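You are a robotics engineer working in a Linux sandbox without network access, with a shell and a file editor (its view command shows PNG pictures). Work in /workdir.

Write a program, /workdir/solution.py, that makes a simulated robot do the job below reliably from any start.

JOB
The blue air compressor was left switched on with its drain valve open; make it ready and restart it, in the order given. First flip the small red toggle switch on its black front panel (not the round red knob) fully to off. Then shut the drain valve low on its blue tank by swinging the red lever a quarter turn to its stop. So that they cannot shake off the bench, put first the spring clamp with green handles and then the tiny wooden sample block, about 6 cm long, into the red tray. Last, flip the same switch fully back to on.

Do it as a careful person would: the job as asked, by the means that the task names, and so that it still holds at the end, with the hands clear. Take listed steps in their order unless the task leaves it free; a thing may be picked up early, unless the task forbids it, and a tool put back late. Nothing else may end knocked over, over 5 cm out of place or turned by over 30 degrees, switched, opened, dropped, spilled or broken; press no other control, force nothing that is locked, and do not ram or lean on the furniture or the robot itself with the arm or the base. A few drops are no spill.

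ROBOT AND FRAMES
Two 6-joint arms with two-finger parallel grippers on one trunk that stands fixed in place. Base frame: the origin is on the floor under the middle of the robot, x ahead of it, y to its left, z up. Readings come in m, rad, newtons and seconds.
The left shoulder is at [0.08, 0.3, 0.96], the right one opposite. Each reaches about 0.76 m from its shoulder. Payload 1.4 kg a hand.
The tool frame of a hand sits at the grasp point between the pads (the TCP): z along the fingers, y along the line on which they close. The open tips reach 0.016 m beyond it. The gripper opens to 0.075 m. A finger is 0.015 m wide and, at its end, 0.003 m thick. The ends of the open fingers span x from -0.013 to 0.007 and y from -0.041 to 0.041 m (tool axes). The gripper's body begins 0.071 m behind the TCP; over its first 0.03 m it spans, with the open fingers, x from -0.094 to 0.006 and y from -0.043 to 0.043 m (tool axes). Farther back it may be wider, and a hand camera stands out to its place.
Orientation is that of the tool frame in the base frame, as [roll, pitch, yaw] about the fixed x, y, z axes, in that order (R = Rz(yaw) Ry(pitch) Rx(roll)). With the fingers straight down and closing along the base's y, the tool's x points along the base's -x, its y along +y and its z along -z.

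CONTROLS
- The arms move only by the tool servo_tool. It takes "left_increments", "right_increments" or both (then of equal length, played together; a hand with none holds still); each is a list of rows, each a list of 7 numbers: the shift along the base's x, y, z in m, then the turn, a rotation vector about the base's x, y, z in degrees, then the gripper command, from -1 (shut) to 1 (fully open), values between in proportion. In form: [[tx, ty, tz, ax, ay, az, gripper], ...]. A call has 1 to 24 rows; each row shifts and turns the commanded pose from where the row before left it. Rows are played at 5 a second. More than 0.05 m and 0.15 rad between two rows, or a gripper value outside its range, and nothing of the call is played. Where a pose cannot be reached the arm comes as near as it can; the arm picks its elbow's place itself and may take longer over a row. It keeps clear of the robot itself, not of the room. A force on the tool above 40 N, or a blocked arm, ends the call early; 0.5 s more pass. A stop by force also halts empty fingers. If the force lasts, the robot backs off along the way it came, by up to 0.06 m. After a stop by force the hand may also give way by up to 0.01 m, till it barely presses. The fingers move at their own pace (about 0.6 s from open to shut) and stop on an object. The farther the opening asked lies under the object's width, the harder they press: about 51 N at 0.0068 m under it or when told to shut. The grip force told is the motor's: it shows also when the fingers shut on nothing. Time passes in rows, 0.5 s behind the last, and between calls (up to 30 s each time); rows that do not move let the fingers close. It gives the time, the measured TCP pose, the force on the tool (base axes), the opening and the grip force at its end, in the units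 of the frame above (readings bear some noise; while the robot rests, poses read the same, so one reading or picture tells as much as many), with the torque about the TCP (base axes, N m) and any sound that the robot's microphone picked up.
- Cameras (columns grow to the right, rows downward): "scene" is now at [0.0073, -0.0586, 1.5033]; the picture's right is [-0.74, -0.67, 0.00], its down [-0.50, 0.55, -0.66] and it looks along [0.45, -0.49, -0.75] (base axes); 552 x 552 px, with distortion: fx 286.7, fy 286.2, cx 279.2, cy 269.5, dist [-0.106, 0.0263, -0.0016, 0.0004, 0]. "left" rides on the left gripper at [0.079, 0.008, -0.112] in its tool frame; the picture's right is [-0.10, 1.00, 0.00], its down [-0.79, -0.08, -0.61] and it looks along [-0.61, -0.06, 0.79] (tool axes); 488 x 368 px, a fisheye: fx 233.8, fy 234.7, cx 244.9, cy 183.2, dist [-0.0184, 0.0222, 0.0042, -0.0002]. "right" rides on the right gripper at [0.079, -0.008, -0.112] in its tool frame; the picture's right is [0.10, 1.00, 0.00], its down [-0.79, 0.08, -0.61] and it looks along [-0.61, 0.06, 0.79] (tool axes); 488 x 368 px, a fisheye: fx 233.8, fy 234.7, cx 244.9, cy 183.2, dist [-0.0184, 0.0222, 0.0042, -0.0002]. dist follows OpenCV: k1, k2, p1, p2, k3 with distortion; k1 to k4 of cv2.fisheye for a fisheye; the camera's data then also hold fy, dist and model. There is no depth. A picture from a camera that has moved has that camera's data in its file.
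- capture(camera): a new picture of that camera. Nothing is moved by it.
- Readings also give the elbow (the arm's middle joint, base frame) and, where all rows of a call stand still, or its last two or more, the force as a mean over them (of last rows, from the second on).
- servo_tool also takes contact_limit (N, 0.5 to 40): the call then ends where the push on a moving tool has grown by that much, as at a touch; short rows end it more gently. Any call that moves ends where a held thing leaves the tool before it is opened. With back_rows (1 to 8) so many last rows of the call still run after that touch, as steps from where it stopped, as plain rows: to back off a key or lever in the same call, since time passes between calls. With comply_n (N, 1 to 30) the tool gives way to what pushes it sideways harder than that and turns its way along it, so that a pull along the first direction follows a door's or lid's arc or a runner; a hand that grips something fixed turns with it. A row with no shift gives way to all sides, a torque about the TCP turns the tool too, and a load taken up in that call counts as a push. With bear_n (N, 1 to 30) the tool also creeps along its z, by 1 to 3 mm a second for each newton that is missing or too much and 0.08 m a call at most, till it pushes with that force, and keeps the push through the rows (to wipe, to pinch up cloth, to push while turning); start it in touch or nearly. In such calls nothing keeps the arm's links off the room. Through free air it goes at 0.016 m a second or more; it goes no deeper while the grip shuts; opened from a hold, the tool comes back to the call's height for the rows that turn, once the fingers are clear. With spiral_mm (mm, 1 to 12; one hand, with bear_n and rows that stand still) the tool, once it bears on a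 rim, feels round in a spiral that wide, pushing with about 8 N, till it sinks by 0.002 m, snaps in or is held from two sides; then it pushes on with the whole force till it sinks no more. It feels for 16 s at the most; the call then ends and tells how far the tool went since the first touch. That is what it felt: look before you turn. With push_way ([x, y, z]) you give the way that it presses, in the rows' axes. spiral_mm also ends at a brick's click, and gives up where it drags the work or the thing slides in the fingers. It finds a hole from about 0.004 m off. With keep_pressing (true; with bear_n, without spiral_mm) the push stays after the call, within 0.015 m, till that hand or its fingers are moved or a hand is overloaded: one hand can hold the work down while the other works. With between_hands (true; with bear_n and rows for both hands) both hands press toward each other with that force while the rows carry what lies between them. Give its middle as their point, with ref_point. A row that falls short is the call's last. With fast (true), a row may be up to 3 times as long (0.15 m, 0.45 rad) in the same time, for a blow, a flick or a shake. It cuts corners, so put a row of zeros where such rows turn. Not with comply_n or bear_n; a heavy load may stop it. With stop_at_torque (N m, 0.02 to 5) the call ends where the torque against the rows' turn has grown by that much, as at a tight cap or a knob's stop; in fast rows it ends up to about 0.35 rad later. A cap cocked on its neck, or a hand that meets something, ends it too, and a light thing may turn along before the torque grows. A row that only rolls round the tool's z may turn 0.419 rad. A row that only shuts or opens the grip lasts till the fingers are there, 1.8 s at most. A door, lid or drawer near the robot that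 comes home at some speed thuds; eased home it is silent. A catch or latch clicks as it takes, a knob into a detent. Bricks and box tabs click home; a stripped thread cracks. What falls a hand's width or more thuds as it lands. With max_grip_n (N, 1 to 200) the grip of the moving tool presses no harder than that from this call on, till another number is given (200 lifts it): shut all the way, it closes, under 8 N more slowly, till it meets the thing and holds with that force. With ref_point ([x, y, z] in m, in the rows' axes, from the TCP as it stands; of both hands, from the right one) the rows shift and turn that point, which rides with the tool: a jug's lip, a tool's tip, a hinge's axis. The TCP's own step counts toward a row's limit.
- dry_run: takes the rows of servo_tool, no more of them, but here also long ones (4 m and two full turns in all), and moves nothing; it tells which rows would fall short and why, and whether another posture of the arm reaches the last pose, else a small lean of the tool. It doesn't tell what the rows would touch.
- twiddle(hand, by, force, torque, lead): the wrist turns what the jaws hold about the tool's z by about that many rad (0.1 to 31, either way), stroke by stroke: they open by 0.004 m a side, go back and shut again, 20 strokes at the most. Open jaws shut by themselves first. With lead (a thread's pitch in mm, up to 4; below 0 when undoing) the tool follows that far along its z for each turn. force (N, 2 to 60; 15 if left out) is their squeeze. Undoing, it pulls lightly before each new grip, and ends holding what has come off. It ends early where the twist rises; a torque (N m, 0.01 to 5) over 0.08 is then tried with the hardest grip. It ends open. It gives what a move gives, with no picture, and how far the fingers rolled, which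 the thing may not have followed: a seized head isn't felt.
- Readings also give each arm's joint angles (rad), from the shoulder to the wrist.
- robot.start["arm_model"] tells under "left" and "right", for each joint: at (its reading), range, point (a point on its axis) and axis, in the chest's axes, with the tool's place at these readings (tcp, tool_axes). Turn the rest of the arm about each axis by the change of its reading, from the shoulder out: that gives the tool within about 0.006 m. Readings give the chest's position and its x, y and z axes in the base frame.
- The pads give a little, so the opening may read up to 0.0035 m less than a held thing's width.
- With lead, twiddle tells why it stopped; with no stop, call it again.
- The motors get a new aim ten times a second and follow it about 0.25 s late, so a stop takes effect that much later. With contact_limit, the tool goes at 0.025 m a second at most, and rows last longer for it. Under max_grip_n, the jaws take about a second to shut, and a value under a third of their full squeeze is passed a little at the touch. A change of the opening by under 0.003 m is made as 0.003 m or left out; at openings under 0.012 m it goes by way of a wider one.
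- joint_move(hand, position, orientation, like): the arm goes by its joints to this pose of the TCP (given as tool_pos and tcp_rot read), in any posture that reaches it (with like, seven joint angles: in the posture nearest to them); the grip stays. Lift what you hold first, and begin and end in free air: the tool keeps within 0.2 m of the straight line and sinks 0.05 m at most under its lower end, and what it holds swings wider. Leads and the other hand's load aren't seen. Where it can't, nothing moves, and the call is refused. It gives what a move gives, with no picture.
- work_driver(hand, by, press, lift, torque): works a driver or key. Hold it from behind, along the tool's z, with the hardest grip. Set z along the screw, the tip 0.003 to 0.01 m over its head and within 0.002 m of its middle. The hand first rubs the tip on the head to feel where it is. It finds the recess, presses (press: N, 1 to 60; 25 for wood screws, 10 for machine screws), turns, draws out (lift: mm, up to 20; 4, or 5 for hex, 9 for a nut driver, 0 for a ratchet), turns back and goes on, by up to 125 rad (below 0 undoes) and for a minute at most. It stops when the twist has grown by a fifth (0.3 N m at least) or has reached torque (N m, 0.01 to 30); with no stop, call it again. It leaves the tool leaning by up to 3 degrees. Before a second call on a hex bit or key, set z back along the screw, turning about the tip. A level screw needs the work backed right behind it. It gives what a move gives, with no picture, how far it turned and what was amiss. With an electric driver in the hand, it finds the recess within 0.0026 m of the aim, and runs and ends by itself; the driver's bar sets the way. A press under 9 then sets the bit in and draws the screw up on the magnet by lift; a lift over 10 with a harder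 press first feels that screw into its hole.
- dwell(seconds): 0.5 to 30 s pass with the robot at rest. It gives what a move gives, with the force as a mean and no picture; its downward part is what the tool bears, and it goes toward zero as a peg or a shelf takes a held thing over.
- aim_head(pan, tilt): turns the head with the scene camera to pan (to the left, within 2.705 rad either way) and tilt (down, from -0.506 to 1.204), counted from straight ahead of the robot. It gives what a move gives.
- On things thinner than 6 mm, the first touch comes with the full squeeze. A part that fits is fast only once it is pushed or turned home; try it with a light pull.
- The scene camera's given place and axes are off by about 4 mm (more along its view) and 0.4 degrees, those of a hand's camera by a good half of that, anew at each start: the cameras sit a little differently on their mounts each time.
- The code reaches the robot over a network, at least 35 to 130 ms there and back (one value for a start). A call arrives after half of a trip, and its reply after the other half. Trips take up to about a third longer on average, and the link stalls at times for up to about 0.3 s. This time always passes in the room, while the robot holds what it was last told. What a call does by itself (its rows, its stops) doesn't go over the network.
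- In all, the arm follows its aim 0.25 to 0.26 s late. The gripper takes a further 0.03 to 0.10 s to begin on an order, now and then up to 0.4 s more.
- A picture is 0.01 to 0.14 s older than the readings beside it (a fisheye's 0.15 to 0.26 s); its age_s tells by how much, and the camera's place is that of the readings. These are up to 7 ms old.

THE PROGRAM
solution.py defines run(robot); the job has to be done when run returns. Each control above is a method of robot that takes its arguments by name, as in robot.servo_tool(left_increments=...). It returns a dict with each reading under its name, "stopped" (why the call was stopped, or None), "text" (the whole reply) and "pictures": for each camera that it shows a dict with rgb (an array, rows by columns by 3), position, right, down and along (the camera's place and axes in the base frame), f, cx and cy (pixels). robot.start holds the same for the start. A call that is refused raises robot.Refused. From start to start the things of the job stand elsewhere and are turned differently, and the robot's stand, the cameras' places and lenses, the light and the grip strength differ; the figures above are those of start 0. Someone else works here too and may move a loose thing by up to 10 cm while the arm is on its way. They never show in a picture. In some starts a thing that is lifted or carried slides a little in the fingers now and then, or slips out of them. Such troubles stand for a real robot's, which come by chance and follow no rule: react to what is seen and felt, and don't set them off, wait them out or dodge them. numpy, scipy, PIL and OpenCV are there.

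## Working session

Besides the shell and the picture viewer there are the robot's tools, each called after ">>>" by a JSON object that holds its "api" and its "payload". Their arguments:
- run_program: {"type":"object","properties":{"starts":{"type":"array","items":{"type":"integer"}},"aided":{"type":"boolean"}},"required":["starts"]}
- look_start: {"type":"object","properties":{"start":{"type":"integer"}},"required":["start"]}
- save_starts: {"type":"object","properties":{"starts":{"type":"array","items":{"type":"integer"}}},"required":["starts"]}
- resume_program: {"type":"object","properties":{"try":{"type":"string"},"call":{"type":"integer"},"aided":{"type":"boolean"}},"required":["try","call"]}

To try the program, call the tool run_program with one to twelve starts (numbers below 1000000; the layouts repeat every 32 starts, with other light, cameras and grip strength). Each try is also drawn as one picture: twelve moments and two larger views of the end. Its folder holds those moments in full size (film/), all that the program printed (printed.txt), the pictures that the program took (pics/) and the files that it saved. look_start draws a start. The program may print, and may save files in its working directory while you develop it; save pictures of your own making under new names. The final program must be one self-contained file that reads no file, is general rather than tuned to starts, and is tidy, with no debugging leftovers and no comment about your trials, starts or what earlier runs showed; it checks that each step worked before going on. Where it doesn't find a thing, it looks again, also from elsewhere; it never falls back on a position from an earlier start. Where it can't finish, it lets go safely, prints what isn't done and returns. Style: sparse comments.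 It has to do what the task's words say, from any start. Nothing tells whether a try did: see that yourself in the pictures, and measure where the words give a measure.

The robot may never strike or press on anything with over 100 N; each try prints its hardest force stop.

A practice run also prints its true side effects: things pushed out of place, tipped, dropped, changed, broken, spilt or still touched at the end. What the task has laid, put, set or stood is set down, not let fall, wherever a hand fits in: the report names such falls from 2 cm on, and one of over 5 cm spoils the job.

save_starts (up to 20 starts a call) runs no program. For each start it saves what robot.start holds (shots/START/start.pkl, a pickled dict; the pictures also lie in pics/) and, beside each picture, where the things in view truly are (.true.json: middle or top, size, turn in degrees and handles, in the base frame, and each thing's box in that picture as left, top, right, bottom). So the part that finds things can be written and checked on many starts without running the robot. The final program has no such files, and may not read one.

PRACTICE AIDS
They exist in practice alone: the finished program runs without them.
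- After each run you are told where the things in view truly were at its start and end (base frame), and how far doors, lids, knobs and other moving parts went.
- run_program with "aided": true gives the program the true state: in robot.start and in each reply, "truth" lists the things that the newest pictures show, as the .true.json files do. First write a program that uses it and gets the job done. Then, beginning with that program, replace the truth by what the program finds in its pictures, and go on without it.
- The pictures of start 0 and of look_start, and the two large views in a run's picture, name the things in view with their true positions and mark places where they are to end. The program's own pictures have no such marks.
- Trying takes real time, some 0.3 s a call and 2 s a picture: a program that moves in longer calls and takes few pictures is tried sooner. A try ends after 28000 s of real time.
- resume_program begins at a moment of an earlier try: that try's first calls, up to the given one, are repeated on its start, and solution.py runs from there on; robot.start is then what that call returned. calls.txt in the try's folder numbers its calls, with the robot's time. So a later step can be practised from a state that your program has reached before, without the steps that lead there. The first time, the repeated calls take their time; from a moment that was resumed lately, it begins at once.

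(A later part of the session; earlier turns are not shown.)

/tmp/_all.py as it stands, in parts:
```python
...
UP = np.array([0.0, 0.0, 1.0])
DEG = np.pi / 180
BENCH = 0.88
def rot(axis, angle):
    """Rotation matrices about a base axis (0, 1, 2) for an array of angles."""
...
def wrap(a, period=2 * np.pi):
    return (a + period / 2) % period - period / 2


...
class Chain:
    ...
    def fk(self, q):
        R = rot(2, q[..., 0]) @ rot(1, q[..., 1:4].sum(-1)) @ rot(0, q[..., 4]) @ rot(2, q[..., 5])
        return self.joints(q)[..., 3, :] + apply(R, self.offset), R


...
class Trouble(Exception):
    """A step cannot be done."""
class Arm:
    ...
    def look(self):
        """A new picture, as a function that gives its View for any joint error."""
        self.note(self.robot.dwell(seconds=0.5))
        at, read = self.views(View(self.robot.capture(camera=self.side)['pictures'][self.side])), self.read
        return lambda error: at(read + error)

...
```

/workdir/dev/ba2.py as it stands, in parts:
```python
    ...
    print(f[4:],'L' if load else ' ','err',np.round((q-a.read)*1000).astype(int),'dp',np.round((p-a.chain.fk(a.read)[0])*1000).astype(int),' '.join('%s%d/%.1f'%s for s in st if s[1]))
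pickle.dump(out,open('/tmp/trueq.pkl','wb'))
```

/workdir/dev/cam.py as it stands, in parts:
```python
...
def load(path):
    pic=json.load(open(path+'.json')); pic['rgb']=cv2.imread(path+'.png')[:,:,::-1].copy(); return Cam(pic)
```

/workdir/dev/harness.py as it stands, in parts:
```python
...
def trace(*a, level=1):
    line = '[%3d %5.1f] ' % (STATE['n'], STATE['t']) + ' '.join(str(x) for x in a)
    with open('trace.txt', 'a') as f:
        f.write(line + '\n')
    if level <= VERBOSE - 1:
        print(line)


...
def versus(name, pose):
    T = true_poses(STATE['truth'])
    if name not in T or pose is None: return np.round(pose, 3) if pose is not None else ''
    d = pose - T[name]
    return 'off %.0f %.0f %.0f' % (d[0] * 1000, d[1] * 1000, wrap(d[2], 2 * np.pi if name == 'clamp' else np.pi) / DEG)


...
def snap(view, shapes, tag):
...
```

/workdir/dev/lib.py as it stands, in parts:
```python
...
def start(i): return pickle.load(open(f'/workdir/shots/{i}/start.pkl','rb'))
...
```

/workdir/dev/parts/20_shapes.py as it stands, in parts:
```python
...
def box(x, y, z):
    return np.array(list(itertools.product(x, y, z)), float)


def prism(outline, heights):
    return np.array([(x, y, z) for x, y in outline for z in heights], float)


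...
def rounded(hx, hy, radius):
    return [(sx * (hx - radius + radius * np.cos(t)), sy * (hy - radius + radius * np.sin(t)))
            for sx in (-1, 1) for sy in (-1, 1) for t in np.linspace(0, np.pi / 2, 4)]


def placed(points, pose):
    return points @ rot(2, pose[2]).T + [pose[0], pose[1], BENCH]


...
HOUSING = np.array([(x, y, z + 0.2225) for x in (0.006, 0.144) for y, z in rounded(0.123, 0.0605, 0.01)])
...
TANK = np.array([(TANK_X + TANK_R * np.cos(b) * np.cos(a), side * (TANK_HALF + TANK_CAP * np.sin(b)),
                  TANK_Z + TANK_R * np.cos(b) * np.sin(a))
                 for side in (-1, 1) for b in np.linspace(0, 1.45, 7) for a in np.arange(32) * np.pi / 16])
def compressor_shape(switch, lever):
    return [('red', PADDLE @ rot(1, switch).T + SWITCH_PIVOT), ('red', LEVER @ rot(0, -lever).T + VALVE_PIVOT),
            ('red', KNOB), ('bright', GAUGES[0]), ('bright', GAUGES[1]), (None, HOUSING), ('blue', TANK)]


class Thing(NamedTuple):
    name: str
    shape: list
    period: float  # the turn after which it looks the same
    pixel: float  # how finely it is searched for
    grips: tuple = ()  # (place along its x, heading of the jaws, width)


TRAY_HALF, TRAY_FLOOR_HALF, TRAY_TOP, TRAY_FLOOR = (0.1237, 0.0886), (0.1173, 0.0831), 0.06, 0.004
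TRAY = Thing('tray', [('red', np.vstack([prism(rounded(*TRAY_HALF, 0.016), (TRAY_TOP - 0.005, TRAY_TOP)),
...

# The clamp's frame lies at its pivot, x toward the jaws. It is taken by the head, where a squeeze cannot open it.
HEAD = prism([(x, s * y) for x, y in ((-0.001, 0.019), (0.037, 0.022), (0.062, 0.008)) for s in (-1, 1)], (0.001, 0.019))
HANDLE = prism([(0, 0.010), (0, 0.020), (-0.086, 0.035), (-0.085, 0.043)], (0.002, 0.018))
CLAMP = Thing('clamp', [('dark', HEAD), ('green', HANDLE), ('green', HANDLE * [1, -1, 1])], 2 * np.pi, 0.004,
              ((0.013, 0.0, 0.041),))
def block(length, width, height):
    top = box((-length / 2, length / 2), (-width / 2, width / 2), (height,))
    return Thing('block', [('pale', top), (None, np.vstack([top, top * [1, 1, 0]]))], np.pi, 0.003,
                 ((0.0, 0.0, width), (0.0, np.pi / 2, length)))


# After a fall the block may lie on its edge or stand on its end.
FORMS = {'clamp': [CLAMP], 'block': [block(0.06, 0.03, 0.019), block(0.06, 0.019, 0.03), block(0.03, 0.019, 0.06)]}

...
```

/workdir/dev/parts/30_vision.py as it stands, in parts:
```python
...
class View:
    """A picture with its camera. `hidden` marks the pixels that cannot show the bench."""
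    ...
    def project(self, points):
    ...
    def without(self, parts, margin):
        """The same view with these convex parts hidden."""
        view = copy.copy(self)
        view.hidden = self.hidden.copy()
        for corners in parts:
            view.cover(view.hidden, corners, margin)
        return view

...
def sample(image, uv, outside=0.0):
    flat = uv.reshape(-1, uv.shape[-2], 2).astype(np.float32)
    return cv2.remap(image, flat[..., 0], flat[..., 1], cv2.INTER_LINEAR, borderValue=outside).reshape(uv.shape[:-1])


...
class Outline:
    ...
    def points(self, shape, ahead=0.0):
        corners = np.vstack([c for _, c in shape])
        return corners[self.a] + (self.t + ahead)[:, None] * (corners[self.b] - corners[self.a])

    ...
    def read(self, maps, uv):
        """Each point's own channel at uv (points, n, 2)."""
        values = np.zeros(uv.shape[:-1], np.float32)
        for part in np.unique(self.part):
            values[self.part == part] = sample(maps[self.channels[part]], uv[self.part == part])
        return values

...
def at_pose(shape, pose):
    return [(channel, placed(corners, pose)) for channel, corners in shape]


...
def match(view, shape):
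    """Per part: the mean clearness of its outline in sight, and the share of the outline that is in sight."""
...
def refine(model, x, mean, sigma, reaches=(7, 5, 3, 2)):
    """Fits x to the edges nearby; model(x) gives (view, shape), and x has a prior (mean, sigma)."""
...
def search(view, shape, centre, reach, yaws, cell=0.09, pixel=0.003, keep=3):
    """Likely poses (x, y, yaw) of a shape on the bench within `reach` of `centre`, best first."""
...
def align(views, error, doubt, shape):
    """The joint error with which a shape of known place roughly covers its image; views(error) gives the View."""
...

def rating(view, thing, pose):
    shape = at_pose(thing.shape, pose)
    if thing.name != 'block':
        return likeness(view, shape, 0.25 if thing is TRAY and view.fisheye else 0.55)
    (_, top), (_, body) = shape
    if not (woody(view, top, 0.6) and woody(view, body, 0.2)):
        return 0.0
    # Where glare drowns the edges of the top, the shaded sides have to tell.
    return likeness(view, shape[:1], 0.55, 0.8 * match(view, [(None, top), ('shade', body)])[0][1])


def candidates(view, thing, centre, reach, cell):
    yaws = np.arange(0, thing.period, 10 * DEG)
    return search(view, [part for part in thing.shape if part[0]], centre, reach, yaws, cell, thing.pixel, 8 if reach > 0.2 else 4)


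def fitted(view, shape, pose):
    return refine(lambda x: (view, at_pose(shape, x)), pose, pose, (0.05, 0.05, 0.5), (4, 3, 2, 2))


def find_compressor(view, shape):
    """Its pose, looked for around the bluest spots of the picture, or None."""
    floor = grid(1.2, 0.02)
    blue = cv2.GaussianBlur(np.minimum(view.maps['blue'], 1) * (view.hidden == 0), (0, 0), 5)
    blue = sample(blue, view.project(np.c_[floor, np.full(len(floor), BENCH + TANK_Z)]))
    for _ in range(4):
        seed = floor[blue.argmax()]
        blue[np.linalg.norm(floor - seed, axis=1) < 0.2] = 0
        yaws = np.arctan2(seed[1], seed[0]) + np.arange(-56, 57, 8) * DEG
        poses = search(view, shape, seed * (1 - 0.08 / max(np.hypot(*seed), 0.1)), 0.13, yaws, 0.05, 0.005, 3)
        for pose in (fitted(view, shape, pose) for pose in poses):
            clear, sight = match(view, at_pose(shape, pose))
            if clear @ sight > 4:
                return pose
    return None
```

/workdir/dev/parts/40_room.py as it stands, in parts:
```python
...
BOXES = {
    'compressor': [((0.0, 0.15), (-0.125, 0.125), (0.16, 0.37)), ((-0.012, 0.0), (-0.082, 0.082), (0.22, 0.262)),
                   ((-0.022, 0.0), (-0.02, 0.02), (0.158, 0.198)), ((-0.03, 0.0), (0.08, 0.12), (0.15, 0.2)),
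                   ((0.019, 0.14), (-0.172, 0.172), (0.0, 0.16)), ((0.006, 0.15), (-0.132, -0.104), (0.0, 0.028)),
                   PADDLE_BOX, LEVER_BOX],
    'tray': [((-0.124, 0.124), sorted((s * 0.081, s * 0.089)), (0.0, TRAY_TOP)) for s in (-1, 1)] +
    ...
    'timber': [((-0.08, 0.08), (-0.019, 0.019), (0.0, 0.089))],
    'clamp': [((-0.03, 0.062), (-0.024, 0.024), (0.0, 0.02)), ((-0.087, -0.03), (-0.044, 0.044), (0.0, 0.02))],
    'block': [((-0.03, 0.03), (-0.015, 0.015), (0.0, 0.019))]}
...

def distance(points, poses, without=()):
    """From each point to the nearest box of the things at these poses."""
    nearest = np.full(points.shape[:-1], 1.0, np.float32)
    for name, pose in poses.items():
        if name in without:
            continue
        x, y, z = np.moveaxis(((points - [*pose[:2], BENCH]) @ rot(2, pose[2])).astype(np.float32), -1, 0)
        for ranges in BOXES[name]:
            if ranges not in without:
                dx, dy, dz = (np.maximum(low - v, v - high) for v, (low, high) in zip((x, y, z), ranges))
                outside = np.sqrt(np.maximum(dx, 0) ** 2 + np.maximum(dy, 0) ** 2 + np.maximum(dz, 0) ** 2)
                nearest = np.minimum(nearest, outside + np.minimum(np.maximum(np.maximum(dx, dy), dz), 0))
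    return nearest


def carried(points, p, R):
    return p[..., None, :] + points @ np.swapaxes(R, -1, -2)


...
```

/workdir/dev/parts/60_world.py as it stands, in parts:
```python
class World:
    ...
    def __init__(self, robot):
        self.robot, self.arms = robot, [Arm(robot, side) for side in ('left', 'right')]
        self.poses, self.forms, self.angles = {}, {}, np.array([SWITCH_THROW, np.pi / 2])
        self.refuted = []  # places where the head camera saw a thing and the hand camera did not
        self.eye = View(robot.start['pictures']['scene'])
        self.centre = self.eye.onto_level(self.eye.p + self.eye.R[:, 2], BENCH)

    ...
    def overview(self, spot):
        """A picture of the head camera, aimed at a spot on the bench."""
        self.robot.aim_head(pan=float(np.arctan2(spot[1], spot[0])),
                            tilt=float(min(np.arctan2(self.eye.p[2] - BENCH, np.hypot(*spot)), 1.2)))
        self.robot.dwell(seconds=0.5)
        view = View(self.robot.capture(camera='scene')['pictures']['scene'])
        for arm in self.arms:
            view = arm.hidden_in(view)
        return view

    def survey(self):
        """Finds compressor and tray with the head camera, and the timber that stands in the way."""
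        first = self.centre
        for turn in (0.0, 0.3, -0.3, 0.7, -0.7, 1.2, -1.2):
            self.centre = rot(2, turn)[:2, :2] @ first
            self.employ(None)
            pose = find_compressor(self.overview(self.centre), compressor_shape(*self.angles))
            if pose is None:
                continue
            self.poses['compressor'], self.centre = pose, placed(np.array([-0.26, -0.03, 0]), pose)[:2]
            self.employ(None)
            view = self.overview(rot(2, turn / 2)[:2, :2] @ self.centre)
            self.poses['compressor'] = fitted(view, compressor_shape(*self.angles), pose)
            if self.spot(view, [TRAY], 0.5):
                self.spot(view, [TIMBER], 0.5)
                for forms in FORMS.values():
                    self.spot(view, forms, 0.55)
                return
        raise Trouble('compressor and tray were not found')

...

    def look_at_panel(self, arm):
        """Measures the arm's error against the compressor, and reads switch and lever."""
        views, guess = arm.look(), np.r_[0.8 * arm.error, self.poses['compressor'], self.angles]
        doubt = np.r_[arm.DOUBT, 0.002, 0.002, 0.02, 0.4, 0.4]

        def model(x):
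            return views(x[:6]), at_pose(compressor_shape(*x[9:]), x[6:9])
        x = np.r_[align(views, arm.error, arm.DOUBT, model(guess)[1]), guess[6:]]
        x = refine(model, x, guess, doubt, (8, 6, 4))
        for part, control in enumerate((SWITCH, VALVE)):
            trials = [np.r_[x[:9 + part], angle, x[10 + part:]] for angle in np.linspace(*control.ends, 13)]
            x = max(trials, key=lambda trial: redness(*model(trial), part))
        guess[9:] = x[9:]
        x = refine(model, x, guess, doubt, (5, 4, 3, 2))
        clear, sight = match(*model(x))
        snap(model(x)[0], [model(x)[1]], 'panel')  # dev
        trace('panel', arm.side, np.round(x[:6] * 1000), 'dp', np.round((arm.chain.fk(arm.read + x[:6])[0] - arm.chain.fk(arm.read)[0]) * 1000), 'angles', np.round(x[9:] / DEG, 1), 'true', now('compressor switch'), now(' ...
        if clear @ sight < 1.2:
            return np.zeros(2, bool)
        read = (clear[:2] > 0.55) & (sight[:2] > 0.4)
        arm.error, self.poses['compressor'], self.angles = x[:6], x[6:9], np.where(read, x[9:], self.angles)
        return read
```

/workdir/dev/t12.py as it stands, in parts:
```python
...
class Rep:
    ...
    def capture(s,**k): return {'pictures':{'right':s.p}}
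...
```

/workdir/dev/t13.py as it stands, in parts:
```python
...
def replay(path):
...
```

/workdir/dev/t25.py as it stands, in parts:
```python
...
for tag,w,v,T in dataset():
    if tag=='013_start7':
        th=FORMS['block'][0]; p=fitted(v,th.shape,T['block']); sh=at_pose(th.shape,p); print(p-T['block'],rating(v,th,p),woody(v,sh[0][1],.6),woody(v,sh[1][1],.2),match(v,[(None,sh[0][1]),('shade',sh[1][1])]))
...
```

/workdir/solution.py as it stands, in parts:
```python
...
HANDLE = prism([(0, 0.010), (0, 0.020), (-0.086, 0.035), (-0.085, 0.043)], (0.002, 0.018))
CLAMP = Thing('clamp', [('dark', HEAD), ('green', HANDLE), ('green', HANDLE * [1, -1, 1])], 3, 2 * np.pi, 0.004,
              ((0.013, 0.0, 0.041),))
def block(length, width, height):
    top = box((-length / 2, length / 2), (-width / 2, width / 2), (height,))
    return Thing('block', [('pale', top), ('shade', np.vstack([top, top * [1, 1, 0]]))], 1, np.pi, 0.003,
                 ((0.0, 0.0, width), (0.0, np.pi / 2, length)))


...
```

```bash
cd /workdir/dev; python - <<'E'
p='parts/20_shapes.py'; s=open(p).read()
s=s.replace("    period: float  #","    known_by: int  # how many of its parts have edges that can be relied on\n    period: float  #")
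old=s[s.index("TRAY_HALF, TRAY_FLOOR_HALF"):s.index("# The clamp's frame")]
s=s.replace(old,'''TRAY_HALF, TRAY_FLOOR_HALF, TRAY_TOP, TRAY_FLOOR = (0.1234, 0.0893), (0.118, 0.0832), 0.06, 0.004
TRAY = Thing('tray', [('red', np.vstack([prism(rounded(*TRAY_HALF, 0.0165), (TRAY_TOP - 0.006, TRAY_TOP - 0.002)),
                                         prism(rounded(*TRAY_FLOOR_HALF, 0.012), (0.0015,))]))], 1, np.pi, 0.006)
TIMBER = Thing('timber', [('brown', box((-0.08, 0.08), (-0.019, 0.019), (0, 0.089)))], 1, np.pi, 0.005)

''')
s=s.replace("[1, -1, 1])], 2 * np.pi","[1, -1, 1])], 3, 2 * np.pi")
s=s.replace("(None, np.vstack([top, top * [1, 1, 0]]))], np.pi","('shade', np.vstack([top, top * [1, 1, 0]]))], 1, np.pi")
s=s.replace("[block(0.06, 0.03, 0.019), block(0.06, 0.019, 0.03), block(0.03, 0.019, 0.06)]","[block(0.059, 0.0295, 0.0175), block(0.059, 0.0175, 0.0295), block(0.0295, 0.0175, 0.059)]")
open(p,'w').write(s)

p='parts/30_vision.py'; s=open(p).read()
s=s.replace("0.8 * match(view, [(None, top), ('shade', body)])[0][1])","0.8 * match(view, shape)[0][1])")
old=s[s.index('def candidates'):s.index('def find_compressor')]
s=s.replace(old,'''def candidates(view, thing, centre, reach, cell):
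    yaws = np.arange(0, thing.period, 10 * DEG)
    return [pose for n in sorted({thing.known_by, len(thing.shape)})
            for pose in search(view, thing.shape[:n], centre, reach, yaws, cell, thing.pixel, 8 if reach > 0.2 else 5)]


def fitted(view, shape, pose):
    return refine(lambda x: (view, at_pose(shape, x)), pose, pose, (0.05, 0.05, 0.5), (4, 3, 2, 2))


def bench_edge(view, pose):
    """Where the bench ends in front of the compressor, in its frame: at the first long step from light to dark."""
    ahead = np.arange(-0.25, -0.7, -0.004)
    uv = view.project(placed(box(ahead, np.arange(-0.45, 0.45, 0.01), (0,)), pose)).reshape(len(ahead), -1, 2)
    light, seen = sample(view.maps['bright'], uv), sample(view.hidden.astype(np.float32), uv, 1.0) < 0.01
    seen = seen[:-3] & seen[3:]
    drop = (np.clip(light[:-3] - light[3:], -0.25, 0.25) * seen).sum(1) / np.maximum(seen.sum(1), 20)
    return min(ahead[:-3][drop > 0.16][:1], default=-0.7) - 0.015


''')
open(p,'w').write(s)

p='parts/40_room.py'; s=open(p).read()
old=s[s.index('def distance'):s.index('def carried')]
s=s.replace(old,'''def box_distances(points, name, pose, without=()):
    """For each box of a thing: its ranges, and how far the points lie outside it."""
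    x, y, z = np.moveaxis(((points - [*pose[:2], BENCH]) @ rot(2, pose[2])).astype(np.float32), -1, 0)
    for ranges in BOXES[name]:
        if ranges not in without:
            dx, dy, dz = (np.maximum(low - v, v - high) for v, (low, high) in zip((x, y, z), ranges))
            outside = np.sqrt(np.maximum(dx, 0) ** 2 + np.maximum(dy, 0) ** 2 + np.maximum(dz, 0) ** 2)
            yield ranges, outside + np.minimum(np.maximum(np.maximum(dx, dy), dz), 0)


def distance(points, poses, without=()):
    """From each point to the nearest box of the things at these poses."""
    nearest = np.full(points.shape[:-1], 1.0, np.float32)
    for name, pose in poses.items():
        if name not in without:
            for _, outside in box_distances(points, name, pose, without):
                nearest = np.minimum(nearest, outside)
    return nearest


''')
s=s.replace("'clamp': [((-0.03, 0.062), (-0.024, 0.024), (0.0, 0.02)), ((-0.087, -0.03), (-0.044, 0.044), (0.0, 0.02))],",
 "'clamp': [((-0.02, 0.062), (-0.024, 0.024), (0.0, 0.02)), ((-0.055, -0.02), (-0.034, 0.034), (0.0, 0.02)),\n              ((-0.087, -0.055), (-0.044, 0.044), (0.0, 0.02))],")
open(p,'w').write(s)

p='parts/60_world.py'; s=open(p).read()
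s=s.replace("""        self.refuted = []  # places where the head camera saw a thing and the hand camera did not
""","""        self.refuted = []  # places where the head camera saw a thing and the hand camera did not
        self.handled, self.edge = set(), -1.0
""")
old=s[s.index("            if self.spot(view, [TRAY], 0.5):"):s.index("    def look_at_panel")]
s=s.replace(old,'''            self.edge = bench_edge(view, self.poses['compressor'])
            if self.spot(view, [TRAY], 0.5):
                self.mind_timber(view, self.eye)
                for name in FORMS:
                    self.spot(view, self.looks_of(name), 0.55)
                return
        raise Trouble('compressor and tray were not found')

    def mind_timber(self, *views):
        for view in views:
            if 'timber' not in self.poses:
                self.spot(view, [TIMBER], 0.6)

    def looks_of(self, name):
        return FORMS[name] if name in self.handled else FORMS[name][:1]

    def keep(self, thing, pose):
        self.forms[thing.name], self.poses[thing.name] = thing, pose

    def others(self, *names):
        """The parts of the things on the bench but these."""
        shapes = {key: thing.shape for key, thing in self.forms.items() if key not in names}
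        shapes['compressor'] = [(None, HOUSING), (None, TANK)]
        return [placed(corners, self.poses[key]) for key in shapes.keys() & self.poses for _, corners in shapes[key]]

    def in_tray(self, places, slack=0.0):
        x, y, yaw = self.poses['tray']
        return (np.abs((places[..., :2] - [x, y]) @ rot(2, yaw)[:2, :2]) - slack < TRAY_FLOOR_HALF).all(-1)

    def floor(self, pose):
        return TRAY_FLOOR * self.in_tray(pose)

    def edges(self, thing, pose):
        """The parts of a thing that it is fitted by, raised if it lies in the tray."""
        lift = self.floor(pose) * UP if thing.grips else 0.0
        return [(channel, corners + lift) for channel, corners in thing.shape[:thing.known_by]]

    def belief(self, view, thing, pose):
        """The rating of a thing at a pose, without what stands in front of it; 0 where it cannot be."""
        x, y, yaw = self.poses['compressor']
        if (pose[:2] - [x, y]) @ [np.cos(yaw), np.sin(yaw)] < self.edge:
            return 0.0
        if not thing.grips:
            return rating(view, thing, pose)
        ends = placed(np.vstack([np.vstack([c, c.mean(0)]) for _, c in self.edges(thing, pose)]), pose)
        sight = (view.p - ends) / np.linalg.norm(view.p - ends, axis=1, keepdims=True)
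        rays = ends + np.arange(0, 0.12, 0.004)[:, None, None] * sight
        screens = [placed(box(*ranges), self.poses[name]) for name in self.forms.keys() & self.poses.keys() - {thing.name}
                   for ranges, outside in box_distances(rays, name, self.poses[name]) if outside.min() < 0]
        return rating(view.without(screens, 0), thing, pose, self.floor(pose))

    def spot(self, view, forms, least, not_at=()):
        """Looks for a thing all over the work place."""
        name, found = forms[0].name, [(0.0, 0.0, None, None)]
        beyond = [] if view.fisheye else [placed(box((self.edge - 0.02, self.edge - 0.3), (y, y + 0.1), (0,)),
                                                 self.poses['compressor']) for y in np.arange(-0.5, 0.5, 0.1)]
        areas = [(view.without(beyond + (self.others(name) if name != 'tray' else []), 1), self.centre, 0.36)]
        if forms[0].grips:
            areas.append((view.without(self.others(name, 'tray'), 0), self.poses['tray'][:2], 0.12))
        for rank, thing in enumerate(forms):
            for part, centre, reach in areas:
                for pose in candidates(part, thing, centre, reach, 0.12):
                    pose = fitted(part, self.edges(thing, pose), pose)
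                    if all(np.hypot(*(pose - p)[:2]) > 0.03 for p in not_at):
                        score = self.belief(part, thing, pose)
                        far = max(np.hypot(*(pose[:2] - self.centre)) - 0.25, 0)
                        found.append((score - far - 0.1 * (rank > 0) if score > least else 0.0, score, thing, pose))
            if max(entry[0] for entry in found) > 0.7:
                break
        merit, score, thing, pose = max(found, key=lambda entry: entry[0])
        trace('spot', name, np.round(sorted((f[0] for f in found), reverse=True)[:4], 2), versus(name, pose))  # dev
        if merit > 0:
            self.keep(thing, pose)
            snap(view, [at_pose(thing.shape, pose)], name)  # dev
        return merit > 0

    def landmarks(self, arm, views, with_tray):
        """The known things that a hand's picture shows, and the arm's error as measured by them."""
        compressor = at_pose(compressor_shape(*self.angles), self.poses['compressor'])[2:]
        for marks in [at_pose(TRAY.shape, self.poses['tray']) + compressor] * with_tray + [compressor]:
            if match(views(arm.error), marks)[1].sum() > 0.35:
                error = align(views, arm.error, arm.DOUBT, marks)
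                error = refine(lambda x: (views(x), marks), error, arm.error, arm.DOUBT, (10, 6, 4, 3))
                clear, sight = match(views(error), marks)
                sure = clear @ sight > 1.2 if marks is compressor else clear[0] > 0.75 and sight[0] > 0.3
                if sure and np.abs((error - arm.error) / arm.DOUBT).max() < 3:
                    return marks, error
        return [], arm.error

    def look_down(self, arm, forms, near, reach=0.13):
        """Looks for a thing with the hand camera, and measures the arm's error by it and by its neighbours."""
        views, name = arm.look(), forms[0].name
        marks, error = self.landmarks(arm, views, name != 'tray')
        searched = views(error).without(self.others(name, 'tray', 'clamp', 'block'), 2)

        def fit(thing, pose, doubt):
            edges, guess = self.edges(thing, pose), np.r_[error, pose]
            x = refine(lambda x: (views(x[:6]), at_pose(edges, x[6:]) + marks), guess, guess,
                       np.r_[arm.DOUBT, doubt], (10, 7, 5, 3, 2))
            expected = np.hypot(*(x[6:8] - near[:2])) < 0.025 and abs(wrap(x[8] - near[2], thing.period)) < 0.2
            return self.belief(views(x[:6]), thing, x[6:]) + 0.15 * expected, thing, x

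        best = fit(self.forms.get(name, forms[0]), near, (0.006, 0.006, 0.06))
        for thing in forms:
            if best[0] < 0.85:
                fits = [fit(thing, pose, (0.05, 0.05, 0.5)) for pose in candidates(searched, thing, near[:2], reach, 0.045)]
                best = max(best, *fits, key=lambda entry: entry[0] - 0.1 * (entry[1] is not forms[0]))
        score, thing, x = best
        if score < 0.62:
            trace('look', name, 'NOT SEEN %.2f' % score); snap(views(error), [marks] * bool(marks), 'miss')  # dev
            return False
        x[8] = near[2] + wrap(x[8] - near[2], thing.period)
        trace('look', name, arm.side, '%.2f' % score, 'marks %d' % len(marks), np.round(x[:6] * 1000), 'dp', np.round((arm.chain.fk(arm.read + x[:6])[0] - arm.chain.fk(arm.read)[0]) * 1000), 'change', np.round((x[6:] - near) * [1000, 1000, 57]), versus(name, x[6:]))  # dev
        snap(views(x[:6]), [at_pose(self.edges(thing, x[6:]), x[6:]) + marks], name)  # dev
        arm.error = x[:6]
        self.keep(thing, x[6:])
        return True

''')
s=s.replace("""        self.eye = View(robot.start['pictures']['scene'])
""","""        self.eye = self.without_arms(View(robot.start['pictures']['scene']))
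""")
s=s.replace("""        view = View(self.robot.capture(camera='scene')['pictures']['scene'])
        for arm""","""        return self.without_arms(View(self.robot.capture(camera='scene')['pictures']['scene']))

    def without_arms(self, view):
        for arm""")
open(p,'w').write(s)
p='parts/30_vision.py'; s=open(p).read()
s=s.replace("""def rating(view, thing, pose):
    shape = at_pose(thing.shape, pose)
""","""def rating(view, thing, pose, floor=0.0):
    shape = [(channel, corners + floor * UP) for channel, corners in at_pose(thing.shape, pose)]
""")
open(p,'w').write(s)
E
cat > t27.py <<'E'
from t13 import *
lib.VERB=0
Q=pickle.load(open('/tmp/trueq.pkl','rb'))
for f in sorted(sum((glob.glob('/workdir/runs/%s*/look_*.pkl'%r) for r in sys.argv[1].split(',')),[]))[int(sys.argv[2])::int(sys.argv[3])]:
    if '013_start7' in f and int(f[-7:-4])>220: continue
    w,a,s=replay(f); n=s['name']; w.edge=-0.42; t0=time.time()
    msg=[]; lib.trace=lambda *x,**k: msg.append(x)
    ok=w.look_down(a,[TRAY] if n=='tray' else w.looks_of(n),s['near']); line=f[15:].replace('look_','').replace('.pkl','')+' '+n[:2]+' '
    d=np.hypot(*(s['true'][n]-s['near'])[:2])*1000
    if ok:
        line+='%s %s %s'%(msg[-1][3],msg[-1][4],msg[-1][-1])
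        if f[14:] in Q:
            rel=(a.pose()[0]-np.r_[w.poses[n][:2],0])-(a.chain.fk(Q[f[14:]])[0]-np.r_[s['true'][n][:2],0]); line+=' rel %s'%np.round(rel*1000).astype(int)
    else: line+=str(msg[-1][2:])+' true is %.0f away'%d
    print(line,'%.0fs'%(time.time()-t0),flush=True)
E
python t27.py 012,013 0 2 > /tmp/a & python t27.py 012,013 1 2 > /tmp/b; wait; sort /tmp/a /tmp/b
```

```text
12_start9/108 cl 1.13 marks 5 off 8 -1 1 rel [-1 -4  1] 0s
12_start9/112 cl 1.07 marks 5 off 8 -3 1 rel [-1 -2  1] 0s
12_start9/123 tr 1.15 marks 5 off 7 -0 0 rel [ 1 -2 -1] 0s
12_start9/135 cl 1.07 marks 6 off 6 2 0 rel [ 1 -8  1] 0s
12_start9/142 bl 1.09 marks 6 off 4 -2 -0 rel [0 0 1] 0s
12_start9/145 bl 1.03 marks 6 off 4 -2 1 rel [0 0 1] 0s
13_start0/165 cl 0.98 marks 0 off -8 11 2 rel [-1  2 -1] 1s
13_start0/169 cl 1.01 marks 0 off 6 -1 2 rel [-4  2  1] 0s
13_start0/181 tr 1.03 marks 0 off -6 -19 1 rel [-3  4 -1] 0s
13_start0/196 cl 0.96 marks 0 off -1 -12 3 rel [-2  4  6] 0s
13_start0/203 bl 1.14 marks 6 off 7 -12 0 rel [-1 -1  0] 0s
13_start0/207 bl 1.13 marks 6 off 9 -8 0 rel [-1  0  1] 0s
13_start0/219 tr 0.89 marks 5 off 5 -7 2 rel [-3 -6 -7] 0s
13_start0/227 bl 1.00 marks 6 off 12 -7 1 rel [ 0 -1 -1] 0s
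13_start16/105 cl 1.03 marks 6 off 3 -4 -1 rel [-3  0  4] 0s
13_start16/108 cl 0.96 marks 0 off 5 -5 -1 rel [ 6  3 -4] 0s
13_start16/119 tr 1.03 marks 5 off 7 -2 0 rel [-1  1  0] 0s
13_start16/144 cl 1.01 marks 6 off 2 -4 -1 rel [-3 -1  4] 0s
13_start16/149 cl 0.98 marks 0 off 4 -4 1 rel [ 3  3 -2] 0s
13_start16/163 tr 0.90 marks 5 off 4 -6 0 rel [ 1  8 -2] 0s
13_start16/186 cl 1.07 marks 6 off 2 -4 -0 rel [-4 -1  4] 0s
13_start16/189 cl 0.95 marks 0 off 0 -4 1 rel [ 4  3 -2] 0s
13_start16/201 tr 1.00 marks 5 off 5 -3 1 rel [ 0  2 -2] 0s
13_start16/212 cl 0.97 marks 6 off 2 -12 -0 rel [-3  9 -1] 1s
13_start16/222 bl 1.13 marks 6 off -2 -6 0 rel [0 0 0] 0s
13_start16/225 bl 1.14 marks 6 off 0 -5 -1 rel [-1  1  2] 0s
13_start16/233 tr 1.12 marks 0 off -1 -0 -1 rel [0 0 1] 0s
13_start16/242 bl 1.13 marks 0 off -1 -4 0 rel [-3  1 -2] 0s
13_start4/085 cl 1.12 marks 6 off -1 1 -0 rel [-1  1  3] 0s
13_start4/088 cl 1.11 marks 0 off 8 -0 0 rel [-1 -1  1] 0s
13_start4/095 tr 1.15 marks 5 off 1 -7 -0 rel [0 4 0] 0s
13_start4/107 cl 1.07 marks 6 off -3 3 1 rel [ 2 -6  2] 0s
13_start4/115 bl 1.12 marks 6 off -3 -8 -0 rel [-1  3  9] 0s
13_start4/118 bl 1.13 marks 6 off -4 -3 -1 rel [-1  2  2] 0s
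13_start4/126 bl ('NOT SEEN 0.15',) true is 485 away 1s
13_start4/133 bl ('NOT SEEN 0.15',) true is 459 away 1s
13_start4/146 bl ('NOT SEEN 0.15',) true is 418 away 1s
13_start7/088 cl ('NOT SEEN 0.13',) true is 214 away 1s
13_start7/091 cl ('NOT SEEN 0.15',) true is 166 away 1s
13_start7/094 cl 0.90 marks 6 off 6 -1 0 rel [ 0  1 -2] 1s
13_start7/097 cl 1.11 marks 6 off 5 2 -0 rel [-1  0  0] 0s
13_start7/102 cl 1.07 marks 6 off 2 -4 0 rel [ 3  4 -2] 0s
13_start7/125 cl ('NOT SEEN 0.14',) true is 201 away 1s
13_start7/128 cl ('NOT SEEN 0.15',) true is 225 away 1s
13_start7/131 cl ('NOT SEEN 0.48',) true is 167 away 1s
13_start7/134 cl ('NOT SEEN 0.24',) true is 156 away 1s
13_start7/137 cl 0.88 marks 6 off 9 4 -0 rel [-4 -5  1] 1s
13_start7/140 cl 1.12 marks 6 off 9 2 -0 rel [-1  1 -2] 0s
13_start7/143 cl ('NOT SEEN 0.20',) true is 6 away 1s
13_start7/154 tr 0.99 marks 0 off 8 -2 1 rel [-1 -1 -2] 0s
13_start7/181 cl ('NOT SEEN 0.13',) true is 192 away 1s
13_start7/184 cl ('NOT SEEN 0.15',) true is 233 away 1s
13_start7/187 cl ('NOT SEEN 0.49',) true is 171 away 1s
13_start7/190 cl ('NOT SEEN 0.15',) true is 165 away 1s
13_start7/193 cl 0.80 marks 6 off 8 3 -0 1s
13_start7/196 cl 1.11 marks 6 off 6 1 -0 0s
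13_start7/200 cl ('NOT SEEN 0.20',) true is 2 away 1s
13_start7/212 tr 1.00 marks 5 off 5 1 1 0s
```

```bash
cd /workdir && wc -l dev/parts/* && cat dev/parts/00_head.py dev/parts/10_kin.py dev/parts/20_shapes.py
```

```text
   15 dev/parts/00_head.py
   75 dev/parts/10_kin.py
   94 dev/parts/20_shapes.py
  308 dev/parts/30_vision.py
   67 dev/parts/40_room.py
  199 dev/parts/50_arm.py
  195 dev/parts/60_world.py
  140 dev/parts/70_controls.py
  259 dev/parts/80_carry.py
   27 dev/parts/90_run.py
 1379 total
"""Switch the compressor off, shut its drain valve, clear clamp and block into the tray, switch it on."""
import copy
import itertools
from typing import NamedTuple

import cv2
import numpy as np
from scipy.optimize import least_squares
from scipy.spatial.transform import Rotation

UP = np.array([0.0, 0.0, 1.0])
DEG = np.pi / 180
BENCH = 0.88


def rot(axis, angle):
    """Rotation matrices about a base axis (0, 1, 2) for an array of angles."""
    angle = np.asarray(angle, float)
    c, s = np.cos(angle), np.sin(angle)
    i, j = (axis + 1) % 3, (axis + 2) % 3
    R = np.zeros(angle.shape + (3, 3))
    R[..., axis, axis] = 1
    R[..., i, i], R[..., i, j], R[..., j, i], R[..., j, j] = c, -s, s, c
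    return R


def apply(R, v):
    return np.einsum('...ij,...j->...i', R, v)


def wrap(a, period=2 * np.pi):
    return (a + period / 2) % period - period / 2


LEVEL = rot(1, np.pi / 2)


def tool_rot(yaw, pitch, roll=0.0):
    """Fingers along `yaw`, `pitch` below the horizon; at roll 0 the camera is under them."""
    return rot(2, yaw) @ rot(1, pitch) @ LEVEL @ rot(2, roll)


class Chain:
    """Closed-form kinematics. Angles: pan, shoulder, elbow, wrist pitch, wrist yaw, roll."""

    def __init__(self, model, chest):
        moving = [i for i, (lo, hi) in enumerate(model['range']) if hi > lo]
        point = np.array(model['point'])[moving] + chest
        axis = np.array(model['axis'])[moving]
        tcp, R = np.array(model['tcp']) + chest, np.array(model['tool_axes']).T
        wrist = point[5] + axis[5] * ((point[4] - point[5]) @ axis[5])
        self.base = np.r_[point[0, :2], point[1, 2]]
        self.links = np.linalg.norm(np.diff([self.base, *point[1:4], wrist], axis=0), axis=1)
        self.offset = R.T @ (tcp - wrist)
        q = self.ik(tcp, R)[0]
        side = rot(2, q[0])[:, 1]
        own = [UP, side, side, side, (rot(2, q[0]) @ rot(1, q[1:4].sum()))[:, 0], R[:, 2]]
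        sign = np.sign((axis * own).sum(1))
        span = np.array(model['range'])[moving] - np.array(model['at'])[moving][:, None]
        self.low, self.high = np.sort(q[:, None] + sign[:, None] * span, axis=1).T
        self.low[2] = 0.0

    def ik(self, p, R):
        """Joint angles, and how far the pose lies beyond the stretched arm."""
        a1, a2, a3, a4 = self.links
        w = p - apply(R, self.offset) - self.base
        pan = np.arctan2(w[..., 1], w[..., 0])
        M = rot(2, -pan) @ R
        lean = np.arctan2(M[..., 0, 2], M[..., 2, 2]) % (2 * np.pi)
        yaw = -np.arcsin(np.clip(M[..., 1, 2], -1, 1))
        roll = np.arctan2(M[..., 1, 0], M[..., 1, 1])
        r = np.hypot(w[..., 0], w[..., 1]) - a1 - a4 * np.sin(lean)
        h = w[..., 2] - a4 * np.cos(lean)
        d = np.hypot(r, h)
        elbow = np.arccos(np.clip((d * d - a2 * a2 - a3 * a3) / (2 * a2 * a3), -1, 1))
        shoulder = np.arctan2(r, h) - np.arctan2(a3 * np.sin(elbow), a2 + a3 * np.cos(elbow))
        return np.stack([pan, shoulder, elbow, lean - shoulder - elbow, yaw, roll], -1), d - a2 - a3

    def joints(self, q):
        """Places of shoulder, elbow and the two wrist joints."""
        lean = np.cumsum(q[..., 1:4], -1)
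        r = self.links[0] + np.cumsum(self.links[1:] * np.sin(lean), -1)
        h = np.cumsum(self.links[1:] * np.cos(lean), -1)
        r = np.concatenate([np.full_like(r[..., :1], self.links[0]), r], -1)
        h = np.concatenate([np.zeros_like(h[..., :1]), h], -1)
        return self.base + np.stack([r * np.cos(q[..., :1]), r * np.sin(q[..., :1]), h], -1)

    def fk(self, q):
        R = rot(2, q[..., 0]) @ rot(1, q[..., 1:4].sum(-1)) @ rot(0, q[..., 4]) @ rot(2, q[..., 5])
        return self.joints(q)[..., 3, :] + apply(R, self.offset), R


# Shapes: lists of (colour channel, corners of a convex part), nearest part first. Heights count from the bench top.

def box(x, y, z):
    return np.array(list(itertools.product(x, y, z)), float)


def prism(outline, heights):
    return np.array([(x, y, z) for x, y in outline for z in heights], float)


def ring(x, y, z, radius, n=20):
    t = np.arange(n) * 2 * np.pi / n
    return np.stack([np.full(n, x), y + radius * np.cos(t), z + radius * np.sin(t)], -1)


def rounded(hx, hy, radius):
    return [(sx * (hx - radius + radius * np.cos(t)), sy * (hy - radius + radius * np.sin(t)))
            for sx in (-1, 1) for sy in (-1, 1) for t in np.linspace(0, np.pi / 2, 4)]


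def placed(points, pose):
    return points @ rot(2, pose[2]).T + [pose[0], pose[1], BENCH]


def shifted(p, R, old, new):
    """A hand pose that keeps its place to a thing which goes from one pose to another."""
    turn = rot(2, new[2] - old[2])
    return apply(turn, p - [*old[:2], 0]) + [*new[:2], 0], turn @ R


# The compressor's frame lies under the middle of its panel, x into it. The switch's angle counts upward,
# the lever's from shut (pointing right) to open (upright).
SWITCH_PIVOT = np.array([0.0, -0.09, 0.178])
VALVE_PIVOT = np.array([-0.008, -0.06, 0.052])
SWITCH_THROW = 24 * DEG
PADDLE = box((-0.025, -0.0035), (-0.0068, 0.0068), (-0.0035, 0.0035))
LEVER = box((-0.0039, 0.0039), (-0.0432, 0.0048), (-0.0062, 0.0062))
KNOB = np.vstack([ring(0, 0, 0.178, 0.019), ring(-0.006, 0, 0.178, 0.019),
                  box((-0.02, 0), (-0.002, 0.002), (-0.0187, 0.0187)) @ rot(0, 45 * DEG).T + [0, 0, 0.178]])
GAUGES = [ring(-0.0112, y, 0.2402, 0.0203) for y in (-0.06, 0.06)]
HOUSING = np.array([(x, y, z + 0.2225) for x in (0.006, 0.144) for y, z in rounded(0.123, 0.0605, 0.01)])
TANK_X, TANK_Z, TANK_R, TANK_HALF, TANK_CAP = 0.079, 0.091, 0.0606, 0.1187, 0.0525
TANK = np.array([(TANK_X + TANK_R * np.cos(b) * np.cos(a), side * (TANK_HALF + TANK_CAP * np.sin(b)),
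                  TANK_Z + TANK_R * np.cos(b) * np.sin(a))
                 for side in (-1, 1) for b in np.linspace(0, 1.45, 7) for a in np.arange(32) * np.pi / 16])


def compressor_shape(switch, lever):
    return [('red', PADDLE @ rot(1, switch).T + SWITCH_PIVOT), ('red', LEVER @ rot(0, -lever).T + VALVE_PIVOT),
            ('red', KNOB), ('bright', GAUGES[0]), ('bright', GAUGES[1]), (None, HOUSING), ('blue', TANK)]


class Thing(NamedTuple):
    name: str
    shape: list
    known_by: int  # how many of its parts have edges that can be relied on
    period: float  # the turn after which it looks the same
    pixel: float  # how finely it is searched for
    grips: tuple = ()  # (place along its x, heading of the jaws, width)


TRAY_HALF, TRAY_FLOOR_HALF, TRAY_TOP, TRAY_FLOOR = (0.1234, 0.0893), (0.118, 0.0832), 0.06, 0.004
TRAY = Thing('tray', [('red', np.vstack([prism(rounded(*TRAY_HALF, 0.0165), (TRAY_TOP - 0.006, TRAY_TOP - 0.002)),
                                         prism(rounded(*TRAY_FLOOR_HALF, 0.012), (0.0015,))]))], 1, np.pi, 0.006)
TIMBER = Thing('timber', [('brown', box((-0.08, 0.08), (-0.019, 0.019), (0, 0.089)))], 1, np.pi, 0.005)

# The clamp's frame lies at its pivot, x toward the jaws. It is taken by the head, where a squeeze cannot open it.
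HEAD = prism([(x, s * y) for x, y in ((-0.001, 0.019), (0.037, 0.022), (0.062, 0.008)) for s in (-1, 1)], (0.001, 0.019))
HANDLE = prism([(0, 0.010), (0, 0.020), (-0.086, 0.035), (-0.085, 0.043)], (0.002, 0.018))
CLAMP = Thing('clamp', [('dark', HEAD), ('green', HANDLE), ('green', HANDLE * [1, -1, 1])], 3, 2 * np.pi, 0.004,
              ((0.013, 0.0, 0.041),))


def block(length, width, height):
    top = box((-length / 2, length / 2), (-width / 2, width / 2), (height,))
    return Thing('block', [('pale', top), ('shade', np.vstack([top, top * [1, 1, 0]]))], 1, np.pi, 0.003,
                 ((0.0, 0.0, width), (0.0, np.pi / 2, length)))


# After a fall the block may lie on its edge or stand on its end.
FORMS = {'clamp': [CLAMP], 'block': [block(0.059, 0.0295, 0.0175), block(0.059, 0.0175, 0.0295), block(0.0295, 0.0175, 0.059)]}

TIP = np.array([0.0, 0.0, 0.016])


def hand_parts(opening):
    """Convex parts of a hand in its tool frame: two fingers, body, motor, camera, camera bracket."""
    stations = ((0.016, -0.010, 0.003), (-0.005, -0.022, 0.006), (-0.055, -0.08, 0.022), (-0.085, -0.08, 0.022))
    finger = np.vstack([box((back, 0.007), (opening / 2, opening / 2 + thick), (z,)) for z, back, thick in stations])
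    return [finger, finger * [1, -1, 1], box((-0.094, 0.006), (-0.045, 0.045), (-0.1, -0.071)),
            box((-0.072, -0.016), (-0.028, 0.028), (-0.18, -0.1)), box((0.074, 0.102), (-0.018, 0.018), (-0.138, -0.11)),
            box((-0.016, 0.074), (-0.008, 0.008), (-0.13, -0.12))]
```

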